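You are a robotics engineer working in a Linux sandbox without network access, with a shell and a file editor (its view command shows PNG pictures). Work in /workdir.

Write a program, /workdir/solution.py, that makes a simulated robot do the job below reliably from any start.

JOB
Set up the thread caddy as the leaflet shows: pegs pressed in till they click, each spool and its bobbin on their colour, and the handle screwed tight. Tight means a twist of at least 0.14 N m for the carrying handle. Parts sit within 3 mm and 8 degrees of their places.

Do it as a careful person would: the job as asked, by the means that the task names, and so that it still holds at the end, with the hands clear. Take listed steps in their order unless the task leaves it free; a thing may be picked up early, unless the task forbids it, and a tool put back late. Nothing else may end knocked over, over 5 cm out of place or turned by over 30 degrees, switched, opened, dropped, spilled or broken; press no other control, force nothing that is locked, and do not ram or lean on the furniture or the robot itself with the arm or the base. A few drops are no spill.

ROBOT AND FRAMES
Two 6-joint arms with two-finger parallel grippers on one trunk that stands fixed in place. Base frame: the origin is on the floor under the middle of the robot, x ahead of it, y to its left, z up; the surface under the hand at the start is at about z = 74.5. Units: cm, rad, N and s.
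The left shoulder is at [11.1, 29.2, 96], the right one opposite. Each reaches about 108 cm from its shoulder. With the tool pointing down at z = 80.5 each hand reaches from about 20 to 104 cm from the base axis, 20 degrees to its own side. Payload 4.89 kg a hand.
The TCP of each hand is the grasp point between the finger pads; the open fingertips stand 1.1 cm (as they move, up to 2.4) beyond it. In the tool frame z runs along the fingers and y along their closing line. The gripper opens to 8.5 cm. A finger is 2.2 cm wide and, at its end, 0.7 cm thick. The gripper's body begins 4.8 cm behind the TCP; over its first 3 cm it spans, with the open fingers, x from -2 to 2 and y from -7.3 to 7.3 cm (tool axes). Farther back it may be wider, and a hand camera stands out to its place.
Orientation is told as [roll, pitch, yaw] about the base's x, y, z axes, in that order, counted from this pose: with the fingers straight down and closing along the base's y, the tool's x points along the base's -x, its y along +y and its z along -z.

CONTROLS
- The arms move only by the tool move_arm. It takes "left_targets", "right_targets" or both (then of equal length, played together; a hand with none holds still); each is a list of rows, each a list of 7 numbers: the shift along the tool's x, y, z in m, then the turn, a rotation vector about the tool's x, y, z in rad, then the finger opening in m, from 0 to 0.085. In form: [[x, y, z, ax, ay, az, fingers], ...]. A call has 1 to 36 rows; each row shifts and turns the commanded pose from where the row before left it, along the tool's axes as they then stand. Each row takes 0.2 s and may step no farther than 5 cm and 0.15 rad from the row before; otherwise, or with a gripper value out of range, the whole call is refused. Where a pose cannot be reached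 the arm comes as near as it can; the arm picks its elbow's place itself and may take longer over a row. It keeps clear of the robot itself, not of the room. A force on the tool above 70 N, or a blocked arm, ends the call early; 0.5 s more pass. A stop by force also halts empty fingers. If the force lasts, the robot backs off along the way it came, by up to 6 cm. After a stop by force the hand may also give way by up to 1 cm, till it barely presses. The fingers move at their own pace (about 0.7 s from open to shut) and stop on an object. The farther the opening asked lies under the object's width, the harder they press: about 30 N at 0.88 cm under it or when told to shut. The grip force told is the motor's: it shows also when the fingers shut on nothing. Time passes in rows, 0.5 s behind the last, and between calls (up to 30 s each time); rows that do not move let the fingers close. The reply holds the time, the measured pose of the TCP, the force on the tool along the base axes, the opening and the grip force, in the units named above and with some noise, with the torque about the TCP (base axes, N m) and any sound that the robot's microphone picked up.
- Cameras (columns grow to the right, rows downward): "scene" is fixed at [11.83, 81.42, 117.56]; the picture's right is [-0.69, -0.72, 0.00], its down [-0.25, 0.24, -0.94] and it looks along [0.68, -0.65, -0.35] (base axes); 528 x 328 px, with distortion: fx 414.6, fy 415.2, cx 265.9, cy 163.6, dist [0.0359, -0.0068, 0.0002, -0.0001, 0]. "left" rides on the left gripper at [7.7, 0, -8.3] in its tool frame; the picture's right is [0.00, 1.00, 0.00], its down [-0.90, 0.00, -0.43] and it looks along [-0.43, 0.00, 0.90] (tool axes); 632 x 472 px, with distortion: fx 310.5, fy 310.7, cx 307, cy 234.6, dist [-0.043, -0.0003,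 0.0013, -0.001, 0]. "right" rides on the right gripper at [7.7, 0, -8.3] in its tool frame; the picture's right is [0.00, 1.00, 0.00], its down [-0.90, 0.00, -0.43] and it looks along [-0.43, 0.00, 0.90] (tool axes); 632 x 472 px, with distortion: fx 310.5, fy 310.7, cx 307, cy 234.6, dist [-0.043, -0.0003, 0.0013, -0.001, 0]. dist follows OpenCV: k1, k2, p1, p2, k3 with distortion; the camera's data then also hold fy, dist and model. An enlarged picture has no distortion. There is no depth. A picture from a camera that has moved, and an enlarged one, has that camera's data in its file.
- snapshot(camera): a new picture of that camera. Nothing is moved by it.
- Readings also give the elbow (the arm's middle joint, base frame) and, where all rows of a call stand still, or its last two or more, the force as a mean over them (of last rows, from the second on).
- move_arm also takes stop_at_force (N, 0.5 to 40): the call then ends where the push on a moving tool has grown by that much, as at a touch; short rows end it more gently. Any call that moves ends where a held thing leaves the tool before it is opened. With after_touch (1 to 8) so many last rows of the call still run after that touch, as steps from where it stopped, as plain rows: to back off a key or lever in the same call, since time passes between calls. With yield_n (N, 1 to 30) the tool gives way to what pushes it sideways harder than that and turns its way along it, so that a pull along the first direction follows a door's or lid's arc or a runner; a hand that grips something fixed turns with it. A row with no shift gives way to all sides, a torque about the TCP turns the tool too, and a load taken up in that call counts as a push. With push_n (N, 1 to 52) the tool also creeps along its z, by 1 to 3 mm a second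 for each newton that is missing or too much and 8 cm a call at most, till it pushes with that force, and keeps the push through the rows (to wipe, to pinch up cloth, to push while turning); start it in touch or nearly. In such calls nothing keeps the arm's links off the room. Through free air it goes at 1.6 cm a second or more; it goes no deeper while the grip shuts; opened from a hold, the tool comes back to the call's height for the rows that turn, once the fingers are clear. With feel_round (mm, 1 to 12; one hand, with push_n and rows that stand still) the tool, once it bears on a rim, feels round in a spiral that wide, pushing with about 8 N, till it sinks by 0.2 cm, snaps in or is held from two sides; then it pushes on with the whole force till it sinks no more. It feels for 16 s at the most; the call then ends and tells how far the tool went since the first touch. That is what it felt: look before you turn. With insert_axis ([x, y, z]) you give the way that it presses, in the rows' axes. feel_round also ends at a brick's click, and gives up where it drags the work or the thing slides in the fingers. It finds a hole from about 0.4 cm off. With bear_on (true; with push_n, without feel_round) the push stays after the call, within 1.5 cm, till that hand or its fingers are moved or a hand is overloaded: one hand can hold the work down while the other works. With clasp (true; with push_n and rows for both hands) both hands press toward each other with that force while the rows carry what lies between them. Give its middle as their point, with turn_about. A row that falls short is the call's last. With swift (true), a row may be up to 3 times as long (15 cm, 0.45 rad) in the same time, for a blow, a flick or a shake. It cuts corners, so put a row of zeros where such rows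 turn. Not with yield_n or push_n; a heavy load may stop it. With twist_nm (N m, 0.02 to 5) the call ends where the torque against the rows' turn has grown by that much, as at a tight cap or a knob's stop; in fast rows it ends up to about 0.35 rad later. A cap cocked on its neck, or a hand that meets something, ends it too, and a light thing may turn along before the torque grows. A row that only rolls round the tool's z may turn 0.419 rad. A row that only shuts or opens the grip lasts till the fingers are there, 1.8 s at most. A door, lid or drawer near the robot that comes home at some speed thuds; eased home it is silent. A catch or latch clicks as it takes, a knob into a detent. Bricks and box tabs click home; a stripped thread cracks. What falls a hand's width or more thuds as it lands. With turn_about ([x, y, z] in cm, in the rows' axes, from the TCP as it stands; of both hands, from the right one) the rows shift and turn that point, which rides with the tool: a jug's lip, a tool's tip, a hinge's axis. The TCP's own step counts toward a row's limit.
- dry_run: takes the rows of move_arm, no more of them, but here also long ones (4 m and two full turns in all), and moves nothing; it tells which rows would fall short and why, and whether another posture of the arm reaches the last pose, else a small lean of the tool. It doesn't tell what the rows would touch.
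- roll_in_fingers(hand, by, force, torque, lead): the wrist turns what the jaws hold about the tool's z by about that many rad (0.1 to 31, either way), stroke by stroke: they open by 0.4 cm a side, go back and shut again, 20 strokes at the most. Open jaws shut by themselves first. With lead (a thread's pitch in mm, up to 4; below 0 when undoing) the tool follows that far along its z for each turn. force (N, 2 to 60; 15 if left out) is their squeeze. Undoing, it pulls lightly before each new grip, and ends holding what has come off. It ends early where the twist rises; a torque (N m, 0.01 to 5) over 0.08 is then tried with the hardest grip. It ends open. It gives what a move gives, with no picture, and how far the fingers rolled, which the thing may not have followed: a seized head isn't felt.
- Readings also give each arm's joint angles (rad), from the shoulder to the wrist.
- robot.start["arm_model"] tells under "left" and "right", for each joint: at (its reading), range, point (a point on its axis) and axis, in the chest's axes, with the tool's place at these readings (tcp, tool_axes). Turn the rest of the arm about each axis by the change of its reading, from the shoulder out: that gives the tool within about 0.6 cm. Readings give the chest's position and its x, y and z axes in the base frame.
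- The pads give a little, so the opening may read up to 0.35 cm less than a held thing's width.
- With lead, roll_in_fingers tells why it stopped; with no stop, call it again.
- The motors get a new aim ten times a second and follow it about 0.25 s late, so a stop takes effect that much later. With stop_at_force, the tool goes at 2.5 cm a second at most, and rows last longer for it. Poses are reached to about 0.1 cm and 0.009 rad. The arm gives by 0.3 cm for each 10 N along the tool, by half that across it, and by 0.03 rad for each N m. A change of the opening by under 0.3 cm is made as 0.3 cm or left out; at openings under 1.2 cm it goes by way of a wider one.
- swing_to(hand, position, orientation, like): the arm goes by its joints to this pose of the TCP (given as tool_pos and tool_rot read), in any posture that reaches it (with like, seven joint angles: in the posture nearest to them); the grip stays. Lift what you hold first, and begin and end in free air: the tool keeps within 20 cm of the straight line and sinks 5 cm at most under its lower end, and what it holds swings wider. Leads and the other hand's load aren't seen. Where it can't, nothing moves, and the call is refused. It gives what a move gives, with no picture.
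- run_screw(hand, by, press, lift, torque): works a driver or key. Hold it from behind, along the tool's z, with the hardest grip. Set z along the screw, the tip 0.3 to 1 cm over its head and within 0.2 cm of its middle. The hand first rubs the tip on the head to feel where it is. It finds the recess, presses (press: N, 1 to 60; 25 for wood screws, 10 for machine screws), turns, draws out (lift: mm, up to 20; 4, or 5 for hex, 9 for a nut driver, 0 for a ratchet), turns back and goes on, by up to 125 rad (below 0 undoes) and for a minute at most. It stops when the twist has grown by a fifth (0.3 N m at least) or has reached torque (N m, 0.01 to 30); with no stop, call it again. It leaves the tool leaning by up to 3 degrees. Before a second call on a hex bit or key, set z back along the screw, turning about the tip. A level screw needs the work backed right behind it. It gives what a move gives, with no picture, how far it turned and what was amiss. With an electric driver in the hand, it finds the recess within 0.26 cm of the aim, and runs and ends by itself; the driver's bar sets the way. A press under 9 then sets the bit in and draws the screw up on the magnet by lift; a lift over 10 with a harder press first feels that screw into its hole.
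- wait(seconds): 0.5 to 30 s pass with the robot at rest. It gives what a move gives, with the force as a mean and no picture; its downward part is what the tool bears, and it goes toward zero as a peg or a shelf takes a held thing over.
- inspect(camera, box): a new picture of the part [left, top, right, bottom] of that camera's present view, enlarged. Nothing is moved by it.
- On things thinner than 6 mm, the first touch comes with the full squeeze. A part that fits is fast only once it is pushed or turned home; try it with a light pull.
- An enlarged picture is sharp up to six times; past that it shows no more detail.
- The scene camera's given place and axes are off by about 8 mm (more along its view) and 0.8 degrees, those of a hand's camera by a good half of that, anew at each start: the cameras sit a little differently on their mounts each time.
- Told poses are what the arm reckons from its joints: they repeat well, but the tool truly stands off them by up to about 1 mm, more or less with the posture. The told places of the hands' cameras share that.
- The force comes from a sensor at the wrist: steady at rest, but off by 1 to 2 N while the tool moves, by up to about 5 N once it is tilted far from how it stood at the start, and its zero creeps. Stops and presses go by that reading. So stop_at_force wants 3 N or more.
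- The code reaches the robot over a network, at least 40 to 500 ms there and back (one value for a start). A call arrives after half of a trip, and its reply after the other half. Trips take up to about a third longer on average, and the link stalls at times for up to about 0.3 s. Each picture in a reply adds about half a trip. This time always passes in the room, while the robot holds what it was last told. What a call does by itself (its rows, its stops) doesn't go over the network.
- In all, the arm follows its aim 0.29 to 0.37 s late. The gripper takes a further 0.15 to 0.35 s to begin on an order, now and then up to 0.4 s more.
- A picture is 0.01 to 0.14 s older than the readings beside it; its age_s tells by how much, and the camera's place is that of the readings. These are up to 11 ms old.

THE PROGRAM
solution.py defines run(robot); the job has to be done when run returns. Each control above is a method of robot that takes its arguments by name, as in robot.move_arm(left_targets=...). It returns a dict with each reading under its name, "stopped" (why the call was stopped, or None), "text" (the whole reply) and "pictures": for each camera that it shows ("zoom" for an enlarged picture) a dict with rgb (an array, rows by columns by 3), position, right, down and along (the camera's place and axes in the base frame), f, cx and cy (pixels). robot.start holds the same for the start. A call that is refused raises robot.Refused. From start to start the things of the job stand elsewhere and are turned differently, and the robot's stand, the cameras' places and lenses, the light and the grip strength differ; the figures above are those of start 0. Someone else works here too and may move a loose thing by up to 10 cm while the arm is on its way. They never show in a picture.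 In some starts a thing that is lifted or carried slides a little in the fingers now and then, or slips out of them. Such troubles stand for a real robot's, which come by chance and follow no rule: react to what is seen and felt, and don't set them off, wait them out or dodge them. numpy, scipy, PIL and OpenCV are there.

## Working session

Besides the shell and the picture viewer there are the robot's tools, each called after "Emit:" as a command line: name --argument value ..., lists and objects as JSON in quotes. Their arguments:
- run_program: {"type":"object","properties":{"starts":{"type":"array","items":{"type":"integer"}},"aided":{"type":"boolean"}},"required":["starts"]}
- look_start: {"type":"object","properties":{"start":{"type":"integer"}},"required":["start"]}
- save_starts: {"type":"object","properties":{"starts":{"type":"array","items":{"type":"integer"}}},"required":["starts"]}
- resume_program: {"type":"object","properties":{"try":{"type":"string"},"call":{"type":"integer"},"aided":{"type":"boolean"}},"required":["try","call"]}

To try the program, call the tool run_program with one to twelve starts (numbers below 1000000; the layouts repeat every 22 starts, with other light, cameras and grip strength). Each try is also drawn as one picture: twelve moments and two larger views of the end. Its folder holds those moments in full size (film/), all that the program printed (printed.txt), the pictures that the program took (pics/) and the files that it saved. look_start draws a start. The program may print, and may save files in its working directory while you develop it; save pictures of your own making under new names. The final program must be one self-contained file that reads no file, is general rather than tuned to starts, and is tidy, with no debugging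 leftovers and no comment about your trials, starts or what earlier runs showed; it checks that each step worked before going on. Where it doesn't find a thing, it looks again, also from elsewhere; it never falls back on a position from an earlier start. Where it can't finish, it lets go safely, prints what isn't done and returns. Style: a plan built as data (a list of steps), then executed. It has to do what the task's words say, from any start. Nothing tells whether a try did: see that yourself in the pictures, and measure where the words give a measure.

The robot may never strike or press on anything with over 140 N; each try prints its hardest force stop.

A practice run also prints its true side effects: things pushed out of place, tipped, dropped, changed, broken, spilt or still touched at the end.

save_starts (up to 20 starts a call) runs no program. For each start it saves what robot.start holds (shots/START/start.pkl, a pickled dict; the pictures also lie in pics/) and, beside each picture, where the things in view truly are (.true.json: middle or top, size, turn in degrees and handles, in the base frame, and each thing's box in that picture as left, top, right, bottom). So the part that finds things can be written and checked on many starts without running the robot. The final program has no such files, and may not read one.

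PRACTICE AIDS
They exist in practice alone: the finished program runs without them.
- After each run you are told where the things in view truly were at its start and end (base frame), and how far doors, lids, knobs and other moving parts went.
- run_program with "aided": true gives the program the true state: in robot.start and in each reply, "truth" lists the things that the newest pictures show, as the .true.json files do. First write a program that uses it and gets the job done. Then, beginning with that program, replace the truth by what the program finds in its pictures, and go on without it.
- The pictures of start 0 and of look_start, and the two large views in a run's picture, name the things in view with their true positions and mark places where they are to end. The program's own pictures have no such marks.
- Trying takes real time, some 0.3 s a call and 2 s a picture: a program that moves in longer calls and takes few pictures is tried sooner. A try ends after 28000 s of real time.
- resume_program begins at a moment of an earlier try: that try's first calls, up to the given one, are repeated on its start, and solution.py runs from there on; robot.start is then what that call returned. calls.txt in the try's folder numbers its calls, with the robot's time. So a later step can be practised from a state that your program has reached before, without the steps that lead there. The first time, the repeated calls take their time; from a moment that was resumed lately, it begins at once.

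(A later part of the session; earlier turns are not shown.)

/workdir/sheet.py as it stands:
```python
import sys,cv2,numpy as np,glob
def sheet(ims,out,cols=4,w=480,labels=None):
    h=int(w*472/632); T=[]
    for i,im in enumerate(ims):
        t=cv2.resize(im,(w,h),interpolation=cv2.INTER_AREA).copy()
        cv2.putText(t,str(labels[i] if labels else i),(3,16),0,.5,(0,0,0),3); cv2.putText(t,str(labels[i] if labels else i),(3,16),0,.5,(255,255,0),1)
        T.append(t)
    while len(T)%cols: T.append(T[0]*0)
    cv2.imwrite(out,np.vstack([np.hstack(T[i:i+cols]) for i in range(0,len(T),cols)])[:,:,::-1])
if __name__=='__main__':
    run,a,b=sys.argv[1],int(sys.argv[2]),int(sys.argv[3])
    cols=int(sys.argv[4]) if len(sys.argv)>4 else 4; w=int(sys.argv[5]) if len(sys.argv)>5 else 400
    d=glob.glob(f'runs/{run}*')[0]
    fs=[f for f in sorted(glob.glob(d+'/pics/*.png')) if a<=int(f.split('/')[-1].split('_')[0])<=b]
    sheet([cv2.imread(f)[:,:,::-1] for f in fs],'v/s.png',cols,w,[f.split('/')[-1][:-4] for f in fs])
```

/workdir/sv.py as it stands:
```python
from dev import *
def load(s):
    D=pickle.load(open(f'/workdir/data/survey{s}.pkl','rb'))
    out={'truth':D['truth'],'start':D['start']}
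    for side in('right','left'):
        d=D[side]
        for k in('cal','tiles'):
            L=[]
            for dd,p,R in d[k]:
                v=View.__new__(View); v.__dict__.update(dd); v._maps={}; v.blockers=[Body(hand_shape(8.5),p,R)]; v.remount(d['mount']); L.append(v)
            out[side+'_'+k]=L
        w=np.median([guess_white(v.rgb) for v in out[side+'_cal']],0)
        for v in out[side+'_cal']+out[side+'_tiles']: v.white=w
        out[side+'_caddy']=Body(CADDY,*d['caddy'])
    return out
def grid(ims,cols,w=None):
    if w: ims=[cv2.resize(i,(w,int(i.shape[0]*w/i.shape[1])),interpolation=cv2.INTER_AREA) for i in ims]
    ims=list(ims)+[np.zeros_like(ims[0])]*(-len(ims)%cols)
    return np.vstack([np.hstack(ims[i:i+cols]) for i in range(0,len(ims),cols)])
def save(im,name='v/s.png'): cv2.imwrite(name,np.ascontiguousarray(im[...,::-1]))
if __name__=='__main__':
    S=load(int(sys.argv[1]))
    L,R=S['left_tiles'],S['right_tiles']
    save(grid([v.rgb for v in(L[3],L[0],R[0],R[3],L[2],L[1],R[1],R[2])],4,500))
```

```bash
cd /workdir && ls runs | tail -5 && cut -c1-210 runs/018_start26/log.txt | sed -n '1,400p' | grep -v "^[0-9]*s survey" | awk 'NR<45 || /spool|bobbin|pincushion|thimble|tape|handle/ {p=1} {print}' | head -150
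```

```text
017_start32
018_start0
018_start2
018_start26
018_start27
22s mount right [-0.27 -0.23 -0.08  0.    0.01  0.  ] [70.59 19.7  75.2 ]
43s mount left [0.39 0.19 0.17 0.01 0.   0.  ] [70.54 19.73 75.2 ]
69s == peg of the red hole real 111
107s  look l moved [-0.03  0.03 -0.02] err[-2.06  8.72  0.02] tilt 0.2/0 e 0.63
120s    call 54 move {'stop_at_force': 5} z 80.17 F [-0.2 -0.3 -0.1] Mz 0.0 gap 3.33  
123s  fetched l[0.9 h0.5 p0.4/0.0 q0.0/0.0] lean 0.00 gap 0.59
126s  load shift(tool) [-0.01  0.03 -0.  ] turn [-0.001, 0.013, 0.0] sup 0.60 err[16.15 15.5   4.95] tilt 1.0/0
126s  caddy [0.03 0.04 0.  ] sup 0.92
131s    call 60 move {'stop_at_force': 7} z 82.83 F [ 0.3 -0.1  0.7] Mz 0.01 gap 0.59 stopped in row 16 (left hand): the force on the tool changed by as muc 
131s  seated, off [0.03 0.02 0.56]
141s    call 65 move {'stop_at_force': 5} z 88.32 F [-0.1  0.2  1.4] Mz 0.0 gap 0.0 stopped in row 11 (left hand): the force on the tool changed by as muc 
143s    call 66 move {'push_n': 20} z 87.73 F [-0.1 -0.1 12.4] Mz 0.01 gap 0.0  heard: snap
145s  done err[16.16 15.57  2.11] tilt 0.0/0 e 0.82
145s == peg of the yellow hole real 186
151s  look l moved [-0.05  0.05  0.11] err[-1.06  4.34  0.05] tilt 0.3/0 e 0.65
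161s    call 76 move {'stop_at_force': 5} z 80.17 F [ 0.  -0.2  0.4] Mz 0.01 gap 3.28  
164s  fetched l[0.1 h0.0 p0.1/0.0 q0.0/0.0] lean 0.00 gap 0.59
167s  load shift(tool) [-0.05 -0.02 -0.  ] turn [0.0, -0.0, -0.0] sup 0.57 err[17.51  9.94  4.96] tilt 0.4/0
167s  caddy [-0.02 -0.04  0.  ] sup 0.67
172s    call 82 move {'stop_at_force': 7} z 82.89 F [ 0.2  0.3 -4.1] Mz 0.02 gap 0.59 stopped in row 15 (left hand): the force on the tool changed by as muc 
172s  seated, off [-0.01  0.    0.66]
182s    call 87 move {'stop_at_force': 5} z 88.37 F [-0.2  0.1  0.5] Mz 0.01 gap 0.0 stopped in row 12 (left hand): the force on the tool changed by as muc 
184s    call 88 move {'push_n': 20} z 88.1 F [ 0.5  0.  20. ] Mz -0.01 gap 0.0  
186s    call 89 move {'push_n': 32} z 87.61 F [ 0.3  0.1 32.2] Mz 0.01 gap 0.0  heard: snap
188s  done err[17.45  9.88  2.11] tilt 0.0/0 e 0.48
188s == peg of the green hole real 248
195s  look l moved [-0.06  0.05  0.04] err[-0.06 -0.06  0.03] tilt 0.1/0 e 0.68
202s    call 99 move {'stop_at_force': 5} z 80.16 F [-0.5 -0.5  0.2] Mz 0.02 gap 3.28  
205s  fetched l[0.1 h0.0 p0.1/0.0 q0.0/0.0] lean 0.00 gap 0.59
208s  load shift(tool) [-0. -0. -0.] turn [0.003, 0.002, -0.0] sup 0.54 err[-0.02 -0.1   0.01] tilt 0.4/0
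208s  caddy [-0.03  0.02  0.  ] sup 0.77
214s    call 105 move {'stop_at_force': 7} z 82.69 F [ 0.2 -0.3  0.3] Mz 0.0 gap 0.59 stopped in row 17 (left hand): the force on the tool changed by as muc 
214s  seated, off [0.04 0.02 0.45]
224s    call 110 move {'stop_at_force': 5} z 88.17 F [-0.2  0.   0.7] Mz 0.01 gap 0.0 stopped in row 11 (left hand): the force on the tool changed by as muc 
226s    call 111 move {'push_n': 20} z 87.64 F [ 0.  -0.3 20.3] Mz 0.01 gap 0.0  heard: snap
228s  done err[-0.08 -0.05  0.01] tilt 0.0/0 e 0.54
228s == peg of the blue hole real 303
234s  look l moved [-0.05  0.03 -0.05] err[-17.86  -8.77  -2.06] tilt 0.1/0 e 0.73
244s    call 121 move {'stop_at_force': 5} z 80.15 F [-0.2  0.2  0.6] Mz 0.02 gap 3.28  
248s  fetched l[0.1 h0.0 p0.1/0.0 q0.0/0.0] lean 0.00 gap 0.59
252s  load shift(tool) [-0.03 -0.01 -0.  ] turn [-0.001, 0.003, 0.0] sup 0.51 err[ 1.23 -5.66  2.91] tilt 0.3/0
252s  caddy [ 0.03 -0.01  0.  ] sup 0.90
258s    call 127 move {'stop_at_force': 7} z 82.73 F [-0.1  0.1  1.3] Mz 0.03 gap 0.59 stopped in row 17 (left hand): the force on the tool changed by as muc 
258s  seated, off [ 0.02 -0.02  0.51]
269s    call 132 move {'stop_at_force': 5} z 88.25 F [-0.4 -0.4  1.2] Mz 0.02 gap 0.0 stopped in row 12 (left hand): the force on the tool changed by as muc 
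271s    call 133 move {'push_n': 20} z 87.71 F [-0.5  0.  19.3] Mz 0.01 gap 0.0  heard: snap
274s  done err[ 1.26 -5.71  0.01] tilt 0.0/0 e 0.49
274s == peg of the purple hole real 1268
281s  look l moved [-0.03  0.04 -0.04] err[-16.84 -13.14  -2.06] tilt 0.0/0 e 0.76
291s    call 143 move {'stop_at_force': 5} z 80.19 F [-0.8  0.1  0.2] Mz 0.01 gap 3.28  
295s  fetched l[0.0 h0.0 p0.0/0.0 q0.0/0.0] lean 0.00 gap 0.59
298s  load shift(tool) [-0.04 -0.02 -0.  ] turn [0.002, 0.007, -0.0] sup 0.54 err[  2.58 -11.46   2.98] tilt 0.5/0
298s  caddy [-0.01  0.01  0.  ] sup 0.91
304s    call 149 move {'stop_at_force': 7} z 82.84 F [-0.3 -0.4  0.6] Mz 0.01 gap 0.59 stopped in row 16 (left hand): the force on the tool changed by as muc 
304s  seated, off [ 0.02 -0.03  0.61]
314s    call 154 move {'stop_at_force': 5} z 88.33 F [-0.3 -0.1  1.2] Mz 0.01 gap 0.0 stopped in row 11 (left hand): the force on the tool changed by as muc 
317s    call 155 move {'push_n': 20} z 87.82 F [ 0.3  0.  13.7] Mz 0.01 gap 0.0  heard: snap
319s  done err[  2.56 -11.35   0.01] tilt 0.0/0 e 0.65
319s == red spool real 1327
328s  look l moved [-0.01 -0.    0.  ] err[ 0.01 -0.04  0.  ] tilt 0.0/0 e 0.85
339s    call 165 move {'stop_at_force': 5} z 79.61 F [-0.2 -0.1  0.5] Mz 0.0 gap 5.91  
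344s  fetched l[0.1 h0.0 p0.1/0.0 q0.0/0.0] lean 0.00 gap 3.16
347s  load shift(tool) [-0.05  0.03 -0.  ] turn [0.001, 0.003, -0.0] sup 0.85 err[-0.01 -0.11 -0.04] tilt 0.4/0
347s  caddy [ 0.05 -0.01  0.  ] sup 0.79
357s    call 171 move {'stop_at_force': 7} z 86.0 F [-0.1 -0.1  0.4] Mz 0.03 gap 3.16  
363s    call 172 move {'stop_at_force': 7} z 83.39 F [-0.2  0.1  1.4] Mz 0.01 gap 3.16 stopped in row 26 (left hand): the force on the tool changed by as muc 
363s  seated, off [ 0.01  0.07 -0.04]
367s  done err[-0.02 -0.15  0.03] tilt 0.0/0 e 0.57
367s == yellow spool real 1376
375s  look l moved [ 0.02 -0.01  0.  ] err[ 0.01 -0.03  0.  ] tilt 0.0/0 e 0.81
384s    call 182 move {'stop_at_force': 5} z 79.51 F [-0.1  0.2  0.7] Mz 0.02 gap 5.85  
388s  fetched l[0.0 h0.0 p0.0/0.0 q0.0/0.0] lean 0.00 gap 3.11
391s  load shift(tool) [-0.05 -0.01 -0.  ] turn [0.001, 0.006, -0.0] sup 0.82 err[ 0.03 -0.11 -0.06] tilt 0.4/1
391s  caddy [-0.03 -0.03  0.  ] sup 0.86
401s    call 188 move {'stop_at_force': 7} z 85.9 F [ 0.1 -0.3  0.2] Mz 0.02 gap 3.11  
408s    call 189 move {'stop_at_force': 7} z 83.28 F [0.1 0.3 1.3] Mz 0.02 gap 3.11 stopped in row 26 (left hand): the force on the tool changed by as muc 
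408s  seated, off [ 0.03  0.01 -0.06]
411s  done err[-0.04 -0.13  0.03] tilt 0.0/0 e 0.87
411s == green spool real 1426
419s  look l moved [-0.08  0.03 -0.  ] err[-0.09 -0.1   0.  ] tilt 0.0/0 e 0.80
428s    call 199 move {'stop_at_force': 5} z 79.54 F [-0.2  0.   0.7] Mz 0.01 gap 5.88  
432s  fetched l[0.0 h0.0 p0.0/0.0 q0.0/0.0] lean 0.00 gap 2.97
435s  load shift(tool) [-0.12 -0.   -0.  ] turn [-0.001, 0.006, 0.0] sup 0.84 err[-0.04 -0.16 -0.09] tilt 0.3/0
435s  caddy [-0.01  0.02 -0.  ] sup 0.93
445s    call 205 move {'stop_at_force': 7} z 85.9 F [-0.2 -0.5  0. ] Mz 0.01 gap 2.97  
451s    call 206 move {'stop_at_force': 7} z 83.34 F [ 0.4 -0.1  1.1] Mz 0.03 gap 2.97 stopped in row 26 (left hand): the force on the tool changed by as muc 
451s  seated, off [ 0.09 -0.07 -0.03]
455s  done err[-0.05 -0.06  0.03] tilt 0.0/0 e 0.64
455s == blue spool real 1479
462s  look l moved [-0.   -0.01  0.  ] err[-0.04 -0.07  0.01] tilt 0.0/0 e 0.83
472s    call 216 move {'stop_at_force': 5} z 79.57 F [-0.6 -0.2  0.4] Mz 0.0 gap 5.88  
476s  fetched l[0.0 h0.0 p0.0/0.0 q0.0/0.0] lean 0.00 gap 2.97
479s  load shift(tool) [-0.03  0.04 -0.  ] turn [0.002, 0.006, -0.0] sup 0.84 err[ 0.05 -0.14 -0.05] tilt 0.6/0
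479s  caddy [ 0.   -0.01  0.  ] sup 0.89
490s    call 222 move {'stop_at_force': 7} z 85.93 F [-0.1  0.2  0.6] Mz 0.01 gap 2.97  
496s    call 223 move {'stop_at_force': 7} z 83.32 F [-0.2 -0.5  1.2] Mz 0.01 gap 2.97 stopped in row 26 (left hand): the force on the tool changed by as muc 
496s  seated, off [ 0.11  0.05 -0.03]
499s  done err[-0.14 -0.13  0.03] tilt 0.0/0 e 0.52
499s == purple spool real 1534
508s  look l moved [ 0.03 -0.01  0.  ] err[-0.03 -0.08  0.  ] tilt 0.0/0 e 0.83
517s    call 233 move {'stop_at_force': 5} z 79.58 F [-0.3 -0.1  0.1] Mz 0.0 gap 5.88  
522s  fetched l[0.0 h0.0 p0.0/0.0 q0.0/0.0] lean 0.00 gap 3.11
526s  load shift(tool) [-0.05 -0.   -0.  ] turn [0.001, 0.005, -0.0] sup 0.85 err[-0.06 -0.13 -0.05] tilt 0.2/0
526s  caddy [-0.02  0.01  0.  ] sup 0.93
536s    call 239 move {'stop_at_force': 7} z 85.97 F [-0.4 -0.2  0.4] Mz 0.0 gap 3.11  
542s    call 240 move {'stop_at_force': 7} z 83.32 F [ 0.1 -0.5  1.5] Mz 0.0 gap 3.11 stopped in row 26 (left hand): the force on the tool changed by as muc 
542s  seated, off [ 0.    0.05 -0.06]
546s  done err[-0.05 -0.17  0.03] tilt 0.0/0 e 0.72
546s == red bobbin real 1588
554s  look l moved [-0.08  0.02  0.  ] err[-0.06 -0.1   0.  ] tilt 0.0/0 e 0.72
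564s    call 250 move {'stop_at_force': 5} z 77.8 F [ 0.1 -0.1  0.3] Mz 0.0 gap 4.93  
569s  fetched l[0.0 h0.0 p0.0/0.0 q0.0/0.0] lean 0.00 gap 1.99
572s  load shift(tool) [-0.02 -0.01  0.  ] turn [-0.0, 0.003, -0.0] sup 0.68 err[-0.02 -0.07 -0.05] tilt 0.6/0
572s  caddy [ 0.03 -0.    0.  ] sup 0.87
580s    call 256 move {'stop_at_force': 7} z 86.0 F [-0.4 -0.4  1.3] Mz -0.01 gap 1.99 stopped in row 26 (left hand): the force on the tool changed by as muc 
580s  seated, off [ 0.07 -0.01 -0.04]
584s  done err[-0.04 -0.06  0.03] tilt 0.0/0 e 0.66
584s == yellow bobbin real 1636
594s  look l moved [ 0.03 -0.01 -0.1 ] err[-0.08 -0.06 -0.1 ] tilt 39.2/39 e 0.71
604s    call 266 move {'stop_at_force': 5} z 77.34 F [-1.5 -2.9 -0.1] Mz 0.15 gap 4.79  
609s  fetched l[3.2 h0.5 p1.8/0.5 q0.9/0.2] lean -0.16 gap 1.93
613s  load shift(tool) [-0.04  0.01  0.  ] turn [0.002, 0.015, 0.0] sup 0.73 err[-0.05 -0.07 -0.08] tilt 1.2/2
613s  caddy [-0.02  0.    0.  ] sup 0.89
621s    call 272 move {'stop_at_force': 7} z 86.12 F [-0.2  0.   1.5] Mz 0.0 gap 1.93 stopped in row 26 (left hand): the force on the tool changed by as muc 
621s  seated, off [ 0.16 -0.   -0.06]
625s  done err[-0.16 -0.11  0.03] tilt 0.0/0 e 0.48
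625s == green bobbin real 1687
634s  look l moved [-0.02 -0.01  0.  ] err[-0.11 -0.07  0.  ] tilt 0.0/0 e 0.74
642s    call 282 move {'stop_at_force': 5} z 77.71 F [-0.6 -0.2  0.7] Mz 0.02 gap 4.84  
646s  fetched l[0.0 h0.0 p0.0/0.0 q0.0/0.0] lean 0.00 gap 1.93
650s  load shift(tool) [ 0.02 -0.01  0.  ] turn [0.001, 0.005, 0.0] sup 0.67 err[-0.03 -0.11 -0.02] tilt 0.6/0
650s  caddy [-0.01 -0.    0.  ] sup 0.89
658s    call 288 move {'stop_at_force': 7} z 85.92 F [-0.3  0.   1. ] Mz 0.0 gap 1.93 stopped in row 25 (left hand): the force on the tool changed by as muc 
658s  seated, off [ 0.06 -0.05 -0.02]
662s  done err[-0.06 -0.06  0.03] tilt 0.0/0 e 0.57
662s == blue bobbin real 1738
671s  look l moved [-0.03  0.02 -0.  ] err[-0.13 -0.11  0.  ] tilt 0.0/0 e 0.75
678s    call 298 move {'stop_at_force': 5} z 77.79 F [-0.2  0.1  0.6] Mz 0.01 gap 4.84  
683s  fetched l[0.0 h0.0 p0.0/0.0 q0.0/0.0] lean 0.00 gap 1.93
686s  load shift(tool) [-0.09 -0.02  0.  ] turn [-0.0, -0.003, 0.0] sup 0.66 err[-0.04 -0.03 -0.03] tilt 0.2/0
686s  caddy [0.   0.02 0.  ] sup 0.89
694s    call 304 move {'stop_at_force': 7} z 86.02 F [-0.6 -0.2  0.8] Mz 0.01 gap 1.93 stopped in row 26 (left hand): the force on the tool changed by as muc 
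694s  seated, off [ 0.04 -0.08 -0.01]
698s  done err[-0.05 -0.1   0.03] tilt 0.0/0 e 0.57
698s == purple bobbin real 1793
708s  look l moved [-0.04 -0.01 -0.  ] err[-0.01 -0.11 -0.  ] tilt 0.0/0 e 0.66
720s    call 314 move {'stop_at_force': 5} z 77.76 F [-0.5 -0.1  0.5] Mz 0.01 gap 4.84  
724s  fetched l[0.0 h0.0 p0.0/0.0 q0.0/0.0] lean 0.00 gap 2.04
726s  load shift(tool) [-0.02  0.01  0.  ] turn [-0.003, -0.001, 0.0] sup 0.65 err[-0.02 -0.09 -0.09] tilt 0.4/0
726s  caddy [-0.03 -0.01  0.  ] sup 0.94
```

```bash
cd /workdir && cut -c1-230 runs/018_start26/log.txt | sed -n '/== pincushion/,$p' | head -70; ls runs/018_start26 | tail -30 | tr '\n' ' '; ls runs/018_start2 runs/018_start27 | head -20
```

```text
738s == pincushion real 1846
748s  look l moved [ 0.03 -0.04  0.  ] err[ 0.05 -0.13  0.  ] tilt 0.0/0 e 0.63
759s    call 330 move {'stop_at_force': 5} z 78.28 F [-0.6 -0.1  0.6] Mz 0.01 gap 7.67  
763s  fetched l[0.1 h0.0 p0.1/0.0 q0.0/0.0] lean 0.00 gap 4.96
768s  load shift(tool) [-0.15 -0.   -0.  ] turn [0.007, -0.001, -0.0] sup 0.64 err[ 0.02 -0.05 -0.08] tilt 0.7/0
768s  caddy [0.08 0.04 0.  ] sup 0.70
773s    call 336 move {'stop_at_force': 7} z 80.3 F [-0.3 -0.3  1.1] Mz 0.0 gap 4.96 stopped in row 15 (left hand): the force on the tool changed by as muc 
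773s  seated, off [ 0.06 -0.01  0.03]
777s  done err[ 0.05 -0.09  0.  ] tilt 0.0/0 e 0.77
777s == thimble real 1902
785s  look l moved [-0.03  0.01  0.  ] err[-0.04 -0.08 -0.05] tilt 0.0/0 e 0.85
795s    call 346 move {'stop_at_force': 5} z 77.97 F [-0.2 -0.3  0.2] Mz 0.01 gap 4.45  
799s  fetched l[0.0 h0.0 p0.0/0.0 q0.0/0.0] lean 0.00 gap 1.88
801s  load shift(tool) [ 0.03  0.03 -0.  ] turn [-0.003, 0.007, 0.0] sup 0.83 err[-0.11 -0.1  -0.07] tilt 0.8/0
801s  caddy [-0.06 -0.01  0.  ] sup 0.79
808s    call 352 move {'stop_at_force': 7} z 79.95 F [-0.5 -0.7  0.6] Mz 0.01 gap 1.88 stopped in row 20 (left hand): the force on the tool changed by as muc 
808s  seated, off [ 0.05 -0.   -0.01]
812s  done err[-0.12 -0.02 -0.05] tilt 0.0/0 e 0.44
812s == tape measure real 1942
827s  look r moved [-0.09  0.02 -0.  ] err[-0.02 -0.09 -0.05] tilt 0.0/0 e 0.67
836s    call 364 move {'stop_at_force': 5} z 78.35 F [-0.1  0.6  0. ] Mz 0.0 gap 7.11  
840s  fetched r[0.0 h0.0 p0.0/0.0 q0.0/0.0] lean 0.00 gap 4.4
843s  load shift(tool) [ 0.05 -0.04 -0.17] turn [0.001, -0.001, -0.0] sup 0.85 err[ 0.02 -0.17  0.14] tilt 0.3/0
843s  caddy [ 0.04 -0.05 -0.  ] sup 0.74
849s    call 370 move {'stop_at_force': 7} z 80.36 F [-0.4  0.5  0.4] Mz -0.01 gap 4.4 stopped in row 15 (right hand): the force on the tool changed by as mu 
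849s  seated, off [0.05 0.05 0.17]
853s  done err[-0.03 -0.2  -0.05] tilt 0.0/0 e 0.48
853s == handle real 1994
867s  look l moved [-0.23 -0.25  0.02]  e 0.80
877s    call 381 move {'stop_at_force': 5} z 77.92 F [-0.6  0.   0.8] Mz 0.02 gap 4.0  
881s  fetched l>lie[0.5 h0.2 p0.2/0.0 q0.1/0.0] lean 1.57 gap 1.29
884s  load shift(tool) [ 0.05  0.01 -0.  ] turn [-0.0, 0.006, -0.0] sup 0.83 
888s    call 387 move {'stop_at_force': 3.5} z 78.28 F [-0.6 -0.8  1.1] Mz 0.02 gap 1.29 stopped in row 9 (left hand): the force on the tool changed by as much 
899s  look l moved [ 0.05 -0.06 -0.03]  e 0.76
909s    call 396 move {'stop_at_force': 5} z 77.97 F [-0.1  2.5  1.9] Mz 0.23 gap 3.95  
912s  fetched l>up[5.0 h0.2 p1.6/0.6 q3.2/0.9] lean 0.94 gap 1.29
916s  load shift(tool) [-0.    0.02 -0.  ] turn [0.001, 0.013, -0.001] sup 0.72 
921s    call 402 move {'stop_at_force': 3.5} z 80.61 F [-2.3 -4.4  0.6] Mz 0.41 gap 1.29 stopped in row 10 (left hand): the force on the tool changed by as muc 
942s  look l moved [ 0.02 -0.03  0.01]  e 0.67
942s  look l moved [ 8.16  1.29 -4.16]  e 0.67
951s    call 415 move {'stop_at_force': 5} z 77.85 F [-0.3 -0.3  0.4] Mz 0.01 gap 4.0  
955s  fetched l>lie[0.7 h0.2 p0.5/0.0 q0.1/0.0] lean 1.57 gap 1.29
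957s  load shift(tool) [-0. -0. -0.] turn [-0.0, 0.022, -0.0] sup 0.75 
962s    call 421 move {'stop_at_force': 3.5} z 78.2 F [ 0.3 -0.4  0.4] Mz 0.02 gap 1.29 stopped in row 10 (left hand): the force on the tool changed by as muc 
973s  look l moved [-0.   -0.01  0.01]  e 0.74
982s    call 430 move {'stop_at_force': 5} z 77.89 F [-0.3  2.5  1.8] Mz 0.23 gap 3.95  
986s  fetched l>up[5.0 h0.2 p1.7/0.6 q3.2/0.9] lean 0.94 gap 1.32
990s  load shift(tool) [-0.03 -0.01 -0.  ] turn [0.002, 0.026, -0.003] sup 0.73 
994s    call 436 move {'stop_at_force': 3.5} z 80.59 F [-2.2 -4.7  1.1] Mz 0.47 gap 1.32 stopped in row 10 (left hand): the force on the tool changed by as muc 
1000s Traceback (most recent call last):
  File "solution.py", line 1747, in run
    try: _run(_R(robot))
         ~~~~^^^^^^^^^^^
  File "solution.py", line 1661, in run
    worker.do(step)
    ~~~~~~~~~^^^^^^
  File "solution.py", line 1697, in g
    try: r = f(s, *a, **k)
             ~^^^^^^^^^^^^
  File "solution.py", line 1631, in do
    self.seat(step, transfer)
    ~~~~~~~~~^^^^^^^^^^^^^^^^
  File "solution.py", line 1697, in g
    try: r = f(s, *a, **k)
             ~^^^^^^^^^^^^
  File "solution.py", line 1557, in seat
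    view = arm.picture(arm.held().to_base([0, 0, step.kind.shape.height / 4]), 17)
                       ~~~~~~~~^^
  File "solution.py", line 989, in held
    return replace(self.load, place=pose.place + pose.axes @ self.load.place, axes=pose.axes @ self.load.axes)
0350_load.pkl 0355_done.jpg 0359_look.jpg 0361_look.jpg 0368_load.jpg 0368_load.pkl 0373_done.jpg 0376_look.jpg 0378_look.jpg 0385_load.jpg 0385_load.pkl 0391_look.jpg 0393_look.jpg 0400_load.jpg 0400_load.pkl 0410_look.jpg 0412_look.jpg 0419_load.jpg 0419_load.pkl 0425_look.jpg 0427_look.jpg 0434_load.jpg 0434_load.pkl calls.txt film film.png log.txt pics printed.txt solution.py runs/018_start2:
0047_survey.pkl
0049_look.jpg
0051_look.jpg
0058_load.jpg
0058_load.pkl
0071_done.jpg
0073_look.jpg
0075_look.jpg
0082_load.jpg
0082_load.pkl
0093_done.jpg
0095_look.jpg
0097_look.jpg
0104_load.jpg
0104_load.pkl
0108_load.jpg
0108_load.pkl
0112_load.jpg
0112_load.pkl
```

View /workdir/runs/018_start26/film.png

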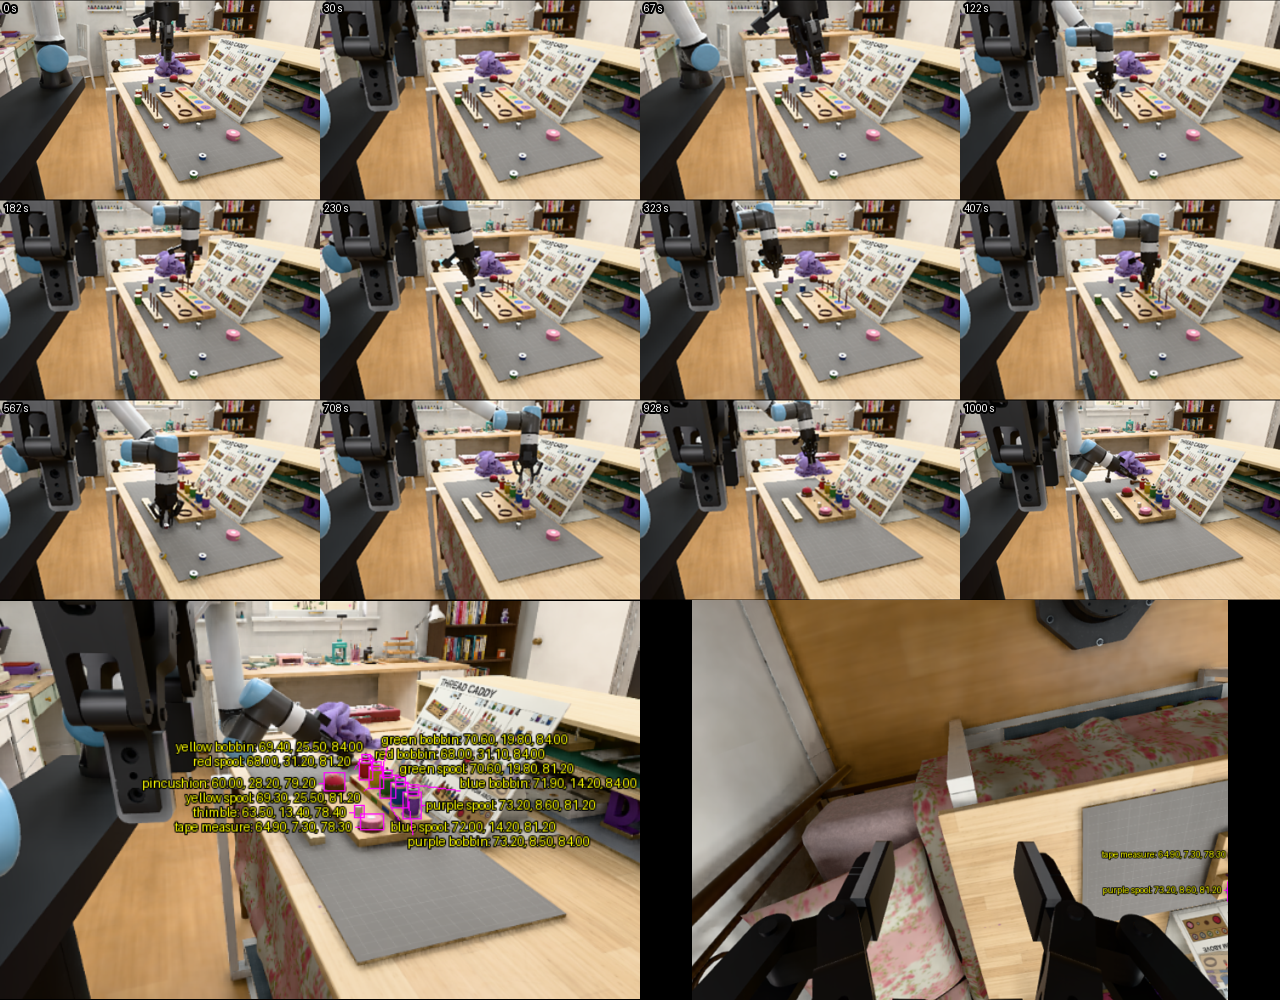

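```bash
cd /workdir && for s in 2 27; do echo "#### $s"; grep -v "survey\|stop_at_force': 5}" runs/018_start$s/log.txt | cut -c1-150 | sed 's/stopped in row.*/STOP/' | tail -42; done; echo; echo "### 0"; grep -v "survey\|stop_at_force': 5}" runs/018_start0/log.txt | grep "seated\|done\|snap\|TROUBLE\|fetched" | cut -c1-120 | head -60
```

```text
#### 2
21s mount right [-0.13 -0.23  1.03  0.   -0.   -0.01] [69.55  3.79 75.2 ]
41s mount left [ 0.19 -0.25 -1.35 -0.01 -0.    0.01] [69.54  3.76 75.2 ]
69s == peg of the red hole real 98
100s  look r moved [-0.11  0.06  0.07] err[-0.41  9.03  0.02] tilt 0.2/0 e 0.68
111s  fetched r[0.0 h0.0 p0.0/0.0 q0.0/0.0] lean 0.00 gap 0.59
114s  load shift(tool) [-0.02  0.05 -0.  ] turn [-0.001, 0.015, 0.0] sup 0.64 err[18.84 12.59  5.01] tilt 0.4/0
114s  caddy [-0.    0.04  0.  ] sup 0.97
119s    call 60 move {'stop_at_force': 7} z 83.14 F [-0.3  0.7  1.2] Mz 0.02 gap 0.59 STOP
121s    call 61 move {'stop_at_force': 8} z 82.93 F [-0.1 -0.1 -3.8] Mz 0.04 gap 0.59 STOP
121s  seated, off [0.01 0.02 0.64]
132s    call 67 move {'push_n': 20} z 88.18 F [-0.8  1.8 19.1] Mz 0.03 gap 0.0  
134s    call 68 move {'push_n': 32} z 87.73 F [ 0.1  1.2 31.7] Mz 0.02 gap 0.0  heard: snap
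136s  done err[18.79 12.49  2.11] tilt 0.0/0 e 0.82
136s == peg of the yellow hole real 177
144s  look r moved [-0.11  0.06  0.03] err[-0.2   4.52  0.03] tilt 0.2/0 e 0.65
156s  fetched r[0.9 h0.5 p0.4/0.0 q0.0/0.0] lean 0.00 gap 0.59
158s  load shift(tool) [-0.02  0.06 -0.  ] turn [-0.001, 0.011, 0.0] sup 0.69 err[19.04  6.69  5.  ] tilt 1.0/0
158s  caddy [-0.04  0.02  0.  ] sup 0.94
164s    call 84 move {'stop_at_force': 7} z 82.8 F [-0.2  0.3  1.5] Mz 0.02 gap 0.59 STOP
164s  seated, off [ 0.02 -0.02  0.53]
176s    call 90 move {'push_n': 20} z 87.76 F [-0.3  1.3 18.2] Mz 0.03 gap 0.0  heard: snap
178s  done err[19.03  6.72  2.11] tilt 0.0/0 e 0.43
178s == peg of the green hole real 237
185s  look r moved [-0.06  0.02  0.01] err[0.01 0.03 0.08] tilt 0.3/0 e 0.67
196s  fetched r[0.2 h0.0 p0.2/0.0 q0.0/0.0] lean 0.00 gap 0.59
198s  load shift(tool) [ 1.25 -0.01 -0.64] turn [0.012, -0.003, -0.0] sup 0.73 err[-0.74 -0.9   0.67] tilt 0.5/1
198s  caddy [-0.01 -0.03  0.  ] sup 0.90
202s    call 106 move {'stop_at_force': 7} z 83.61 F [-0.2  0.8  0.8] Mz 0.03 gap 0.59 STOP
203s  load shift(tool) [-0.02  0.    0.  ] turn [-0.007, -0.017, -0.0] sup 0.49 err[-0.82 -0.89 -0.06] tilt 1.2/1
203s  caddy [0.03 0.04 0.  ] sup 0.88
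207s    call 110 move {'stop_at_force': 7} z 83.62 F [-1.2  1.3  1.2] Mz 0.02 gap 0.59 STOP
208s  load shift(tool) [-0.08 -0.   -0.  ] turn [-0.003, 0.004, -0.0] sup 0.53 err[-0.68 -0.85 -0.06] tilt 0.5/2
208s  caddy [-0.03 -0.04 -0.  ] sup 0.93
212s    call 114 move {'stop_at_force': 7} z 83.61 F [0.  1.3 0.9] Mz 0.02 gap 0.59 STOP
212s  load shift(tool) [ 0.04 -0.01 -0.  ] turn [-0.001, -0.004, -0.0] sup 0.53 err[-0.75 -0.83 -0.03] tilt 0.4/1
212s  caddy [0.02 0.03 0.  ] sup 0.90
220s    call 118 move {'stop_at_force': 7} z 83.6 F [-1.2  1.2  0.8] Mz 0.03 gap 0.59 STOP
#### 27
25s mount right [-0.26 -0.38  0.26 -0.01  0.    0.01] [ 68.99 -10.86  75.2 ]
50s mount left [-0.2   0.29  0.28 -0.01  0.01 -0.  ] [ 69.   -10.91  75.2 ]
88s == peg of the red hole real 120
124s  look r moved [-0.1   0.08  0.04] err[2.09 8.83 0.05] tilt 0.1/0 e 0.73
138s  fetched r[0.0 h0.0 p0.0/0.0 q0.0/0.0] lean 0.00 gap 0.59
141s  load shift(tool) [ 0.05  0.02 -0.  ] turn [0.003, 0.001, 0.0] sup 0.60 err[21.43  6.61  5.02] tilt 0.3/0
141s  caddy [0.01 0.05 0.  ] sup 0.96
147s    call 59 move {'stop_at_force': 7} z 83.52 F [-0.4  0.2 -0.1] Mz 0.02 gap 0.59 STOP
148s  load shift(tool) [0.15 0.01 0.  ] turn [0.0, -0.022, -0.0] sup 0.57 err[21.34  6.71  4.52] tilt 1.5/0
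148s  caddy [ 0.    0.03 -0.  ] sup 0.96
153s    call 63 move {'stop_at_force': 7} z 83.61 F [-0.3  0.3  0.4] Mz 0.01 gap 0.59 STOP
154s  load shift(tool) [-0.1  -0.03 -0.  ] turn [-0.013, 0.014, -0.0] sup 0.48 err[21.6   6.76  4.5 ] tilt 1.1/0
154s  caddy [-0.01  0.01  0.  ] sup 0.95
159s    call 67 move {'stop_at_force': 7} z 83.62 F [-0.5  0.  -0.1] Mz 0.02 gap 0.59 STOP
160s  load shift(tool) [ 0.01  0.01 -0.  ] turn [0.013, 0.01, 0.0] sup 0.54 err[21.58  6.78  4.53] tilt 0.7/0
160s  caddy [ 0.01 -0.04  0.  ] sup 0.96
166s    call 71 move {'stop_at_force': 7} z 82.77 F [-0.5  0.5  0.1] Mz 0.01 gap 0.59 STOP
166s  seated, off [-0.08 -0.    0.57]
180s    call 77 move {'push_n': 20} z 87.78 F [-0.8 -0.1 19.1] Mz 0.02 gap 0.0  heard: snap
183s  done err[21.49  6.7   2.11] tilt 0.0/0 e 0.75
183s == peg of the yellow hole real 253
191s  look r moved [-0.38  0.39  0.39] err[1.02 4.47 0.02] tilt 0.1/0 e 0.72
204s  fetched r[0.0 h0.0 p0.0/0.0 q0.0/0.0] lean 0.00 gap 0.59
207s  load shift(tool) [-0.04  0.07 -0.  ] turn [-0.003, 0.012, 0.0] sup 0.60 err[20.07  1.1   4.99] tilt 0.8/0
207s  caddy [-0.01  0.03  0.  ] sup 0.95
214s    call 93 move {'stop_at_force': 7} z 82.71 F [0.5 0.5 0. ] Mz 0.01 gap 0.59 STOP
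214s  seated, off [0.01 0.04 0.48]
228s    call 99 move {'push_n': 20} z 87.71 F [-0.1  0.4 18.6] Mz 0.0 gap 0.0  heard: snap
231s  done err[20.09  1.1   2.11] tilt 0.0/0 e 0.49
231s == peg of the green hole real 345

### 0
142s  fetched l[0.1 h0.0 p0.1/0.0 q0.0/0.0] lean 0.00 gap 0.61
152s  seated, off [-0.03 -0.    0.69]
167s    call 69 move {'push_n': 20} z 87.78 F [ 0.1  0.2 13.9] Mz 0.01 gap 0.0  heard: snap
170s  done err[18.37 13.16  2.11] tilt 0.0/0 e 0.73
191s  fetched l[0.1 h0.0 p0.1/0.0 q0.0/0.0] lean 0.00 gap 0.61
206s  seated, off [-0.02  0.05  0.66]
220s    call 95 move {'push_n': 20} z 87.77 F [ 0.1  0.2 19.1] Mz 0.0 gap 0.0  heard: snap
222s  done err[18.87  7.37  2.11] tilt 0.0/0 e 0.50
243s  fetched l[0.1 h0.0 p0.1/0.0 q0.0/0.0] lean 0.00 gap 0.61
254s  seated, off [-0.03  0.    0.66]
271s    call 118 move {'push_n': 32} z 87.68 F [ 0.4 -0.4 31.6] Mz -0.02 gap 0.0  heard: snap
274s  done err[ 0.04 -0.04  0.01] tilt 0.0/1 e 0.34
298s  fetched l[0.1 h0.0 p0.1/0.0 q0.0/0.0] lean 0.00 gap 0.61
308s  seated, off [-0.01  0.02  0.54]
323s    call 140 move {'push_n': 20} z 87.76 F [-0.3 -0.3 18.8] Mz 0.0 gap 0.0  heard: snap
326s  done err[ 0.49 -5.81  0.01] tilt 0.0/0 e 0.41
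350s  fetched l[0.1 h0.0 p0.0/0.0 q0.1/0.0] lean 0.00 gap 0.61
360s  seated, off [ 0.03 -0.04  0.45]
374s    call 162 move {'push_n': 20} z 87.76 F [ 0.2  0.  18. ] Mz 0.0 gap 0.0  heard: snap
377s  done err[  0.96 -11.59   0.01] tilt 0.0/0 e 0.37
405s  fetched l[0.0 h0.0 p0.0/0.0 q0.0/0.0] lean 0.00 gap 2.96
426s  seated, off [ 0.02  0.   -0.02]
430s  done err[ 0.02 -0.05  0.03] tilt 0.0/0 e 0.78
456s  fetched l[0.0 h0.0 p0.0/0.0 q0.0/0.0] lean 0.00 gap 3.01
477s  seated, off [ 0.1  -0.06 -0.05]
482s  done err[-0.03 -0.04  0.03] tilt 0.0/0 e 0.56
507s  fetched l[0.0 h0.0 p0.0/0.0 q0.0/0.0] lean 0.00 gap 3.12
528s  seated, off [ 0.05  0.1  -0.02]
533s  done err[ 0.04 -0.12  0.03] tilt 0.0/0 e 0.55
557s  fetched l[0.0 h0.0 p0.0/0.0 q0.0/0.0] lean 0.00 gap 2.96
578s  seated, off [-0.01 -0.02 -0.02]
584s  done err[ 0.13 -0.01  0.03] tilt 0.0/0 e 0.59
608s  fetched l[0.1 h0.0 p0.0/0.0 q0.1/0.0] lean 0.00 gap 2.96
629s  seated, off [-0.04 -0.02 -0.06]
634s  done err[0.05 0.02 0.03] tilt 0.0/0 e 0.70
657s  fetched l[0.6 h0.5 p0.1/0.0 q0.0/0.0] lean 0.00 gap 2.0
671s  seated, off [ 0.04 -0.05  0.02]
675s  done err[-0.02  0.06  0.03] tilt 0.0/0 e 0.56
701s  fetched l[0.0 h0.0 p0.0/0.0 q0.0/0.0] lean 0.00 gap 1.92
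713s  seated, off [-0.01 -0.02 -0.05]
718s  done err[ 0.05 -0.    0.03] tilt 0.0/0 e 0.68
754s TROUBLE in fetch the fingers did not get the green bobbin
```

```bash
cd /workdir && cat sj.py case.py; python sj.py 'runs/018_start2' 3 630 '0082_load.jpg' '0104_load.jpg' '0108_load.jpg' '0093_done.jpg' '../018_start27/0057_load.jpg' '../018_start27/0061_load.jpg'
```

```text
import sys,glob,cv2
from sheet import sheet
d=sorted(glob.glob(f'runs/{sys.argv[1]}'))[0]
fs=sorted(f for p in sys.argv[4:] for f in glob.glob(f'{d}/{p}.jpg'))
sheet([cv2.imread(f)[:,:,::-1] for f in fs],'v/s.png',int(sys.argv[2]),int(sys.argv[3]),[f.split('/')[-1][:-4] for f in fs])
from sv import *
np.set_printoptions(precision=2,suppress=True,linewidth=200)
def mk(b): return None if b is None else Body(globals()[b[0]],b[1],b[2],b[3])
def case(path):
    D=pickle.load(open(glob.glob(path)[0],'rb')); V=[]
    for d in D['views']:
        v=View.__new__(View); v.__dict__.update(d); v.rgb=cv2.imdecode(d['rgb'],1); v._maps={}; v.blockers=[Body(hand_shape(v.hand[2]),v.hand[0],v.hand[1])]; V.append(v)
    D['views']=V; D['body']=mk(D['body']); D['others']=[mk(o) for o in D['others']]
    return DTraceback (most recent call last):
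  File "/workdir/sj.py", line 3, in <module>
    d=sorted(glob.glob(f'runs/{sys.argv[1]}'))[0]
      ~~~~~~~~~~~~~~~~~~~~~~~~~~~~~~~~~~~~~~~~^^^
IndexError: list index out of range
```

View /workdir/v/s.png

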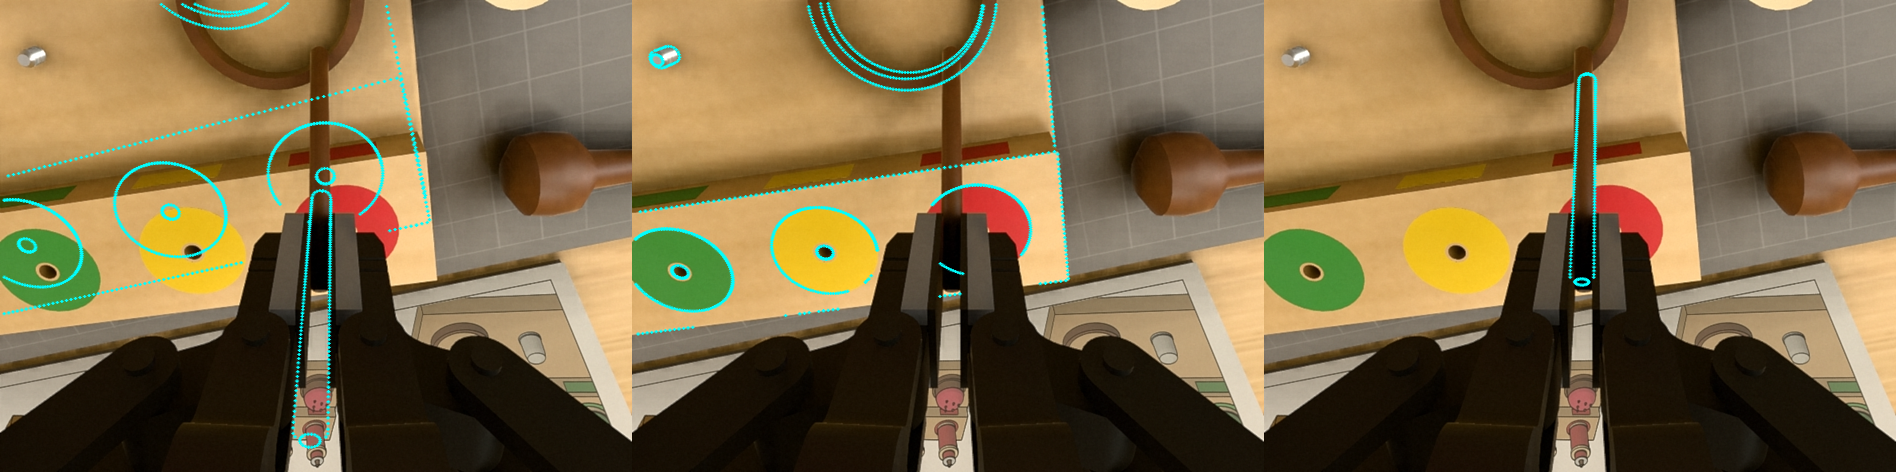

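```bash
cd /workdir && ls runs/018_start27/*load.jpg; python sj.py '018_start2' 3 630 '0082_load' '0104_load' '0108_load' '0093_done' '../018_start27/0057_load' '../018_start27/0061_load'
```

```text
runs/018_start27/0057_load.jpg
runs/018_start27/0061_load.jpg
runs/018_start27/0065_load.jpg
runs/018_start27/0069_load.jpg
runs/018_start27/0091_load.jpg
```

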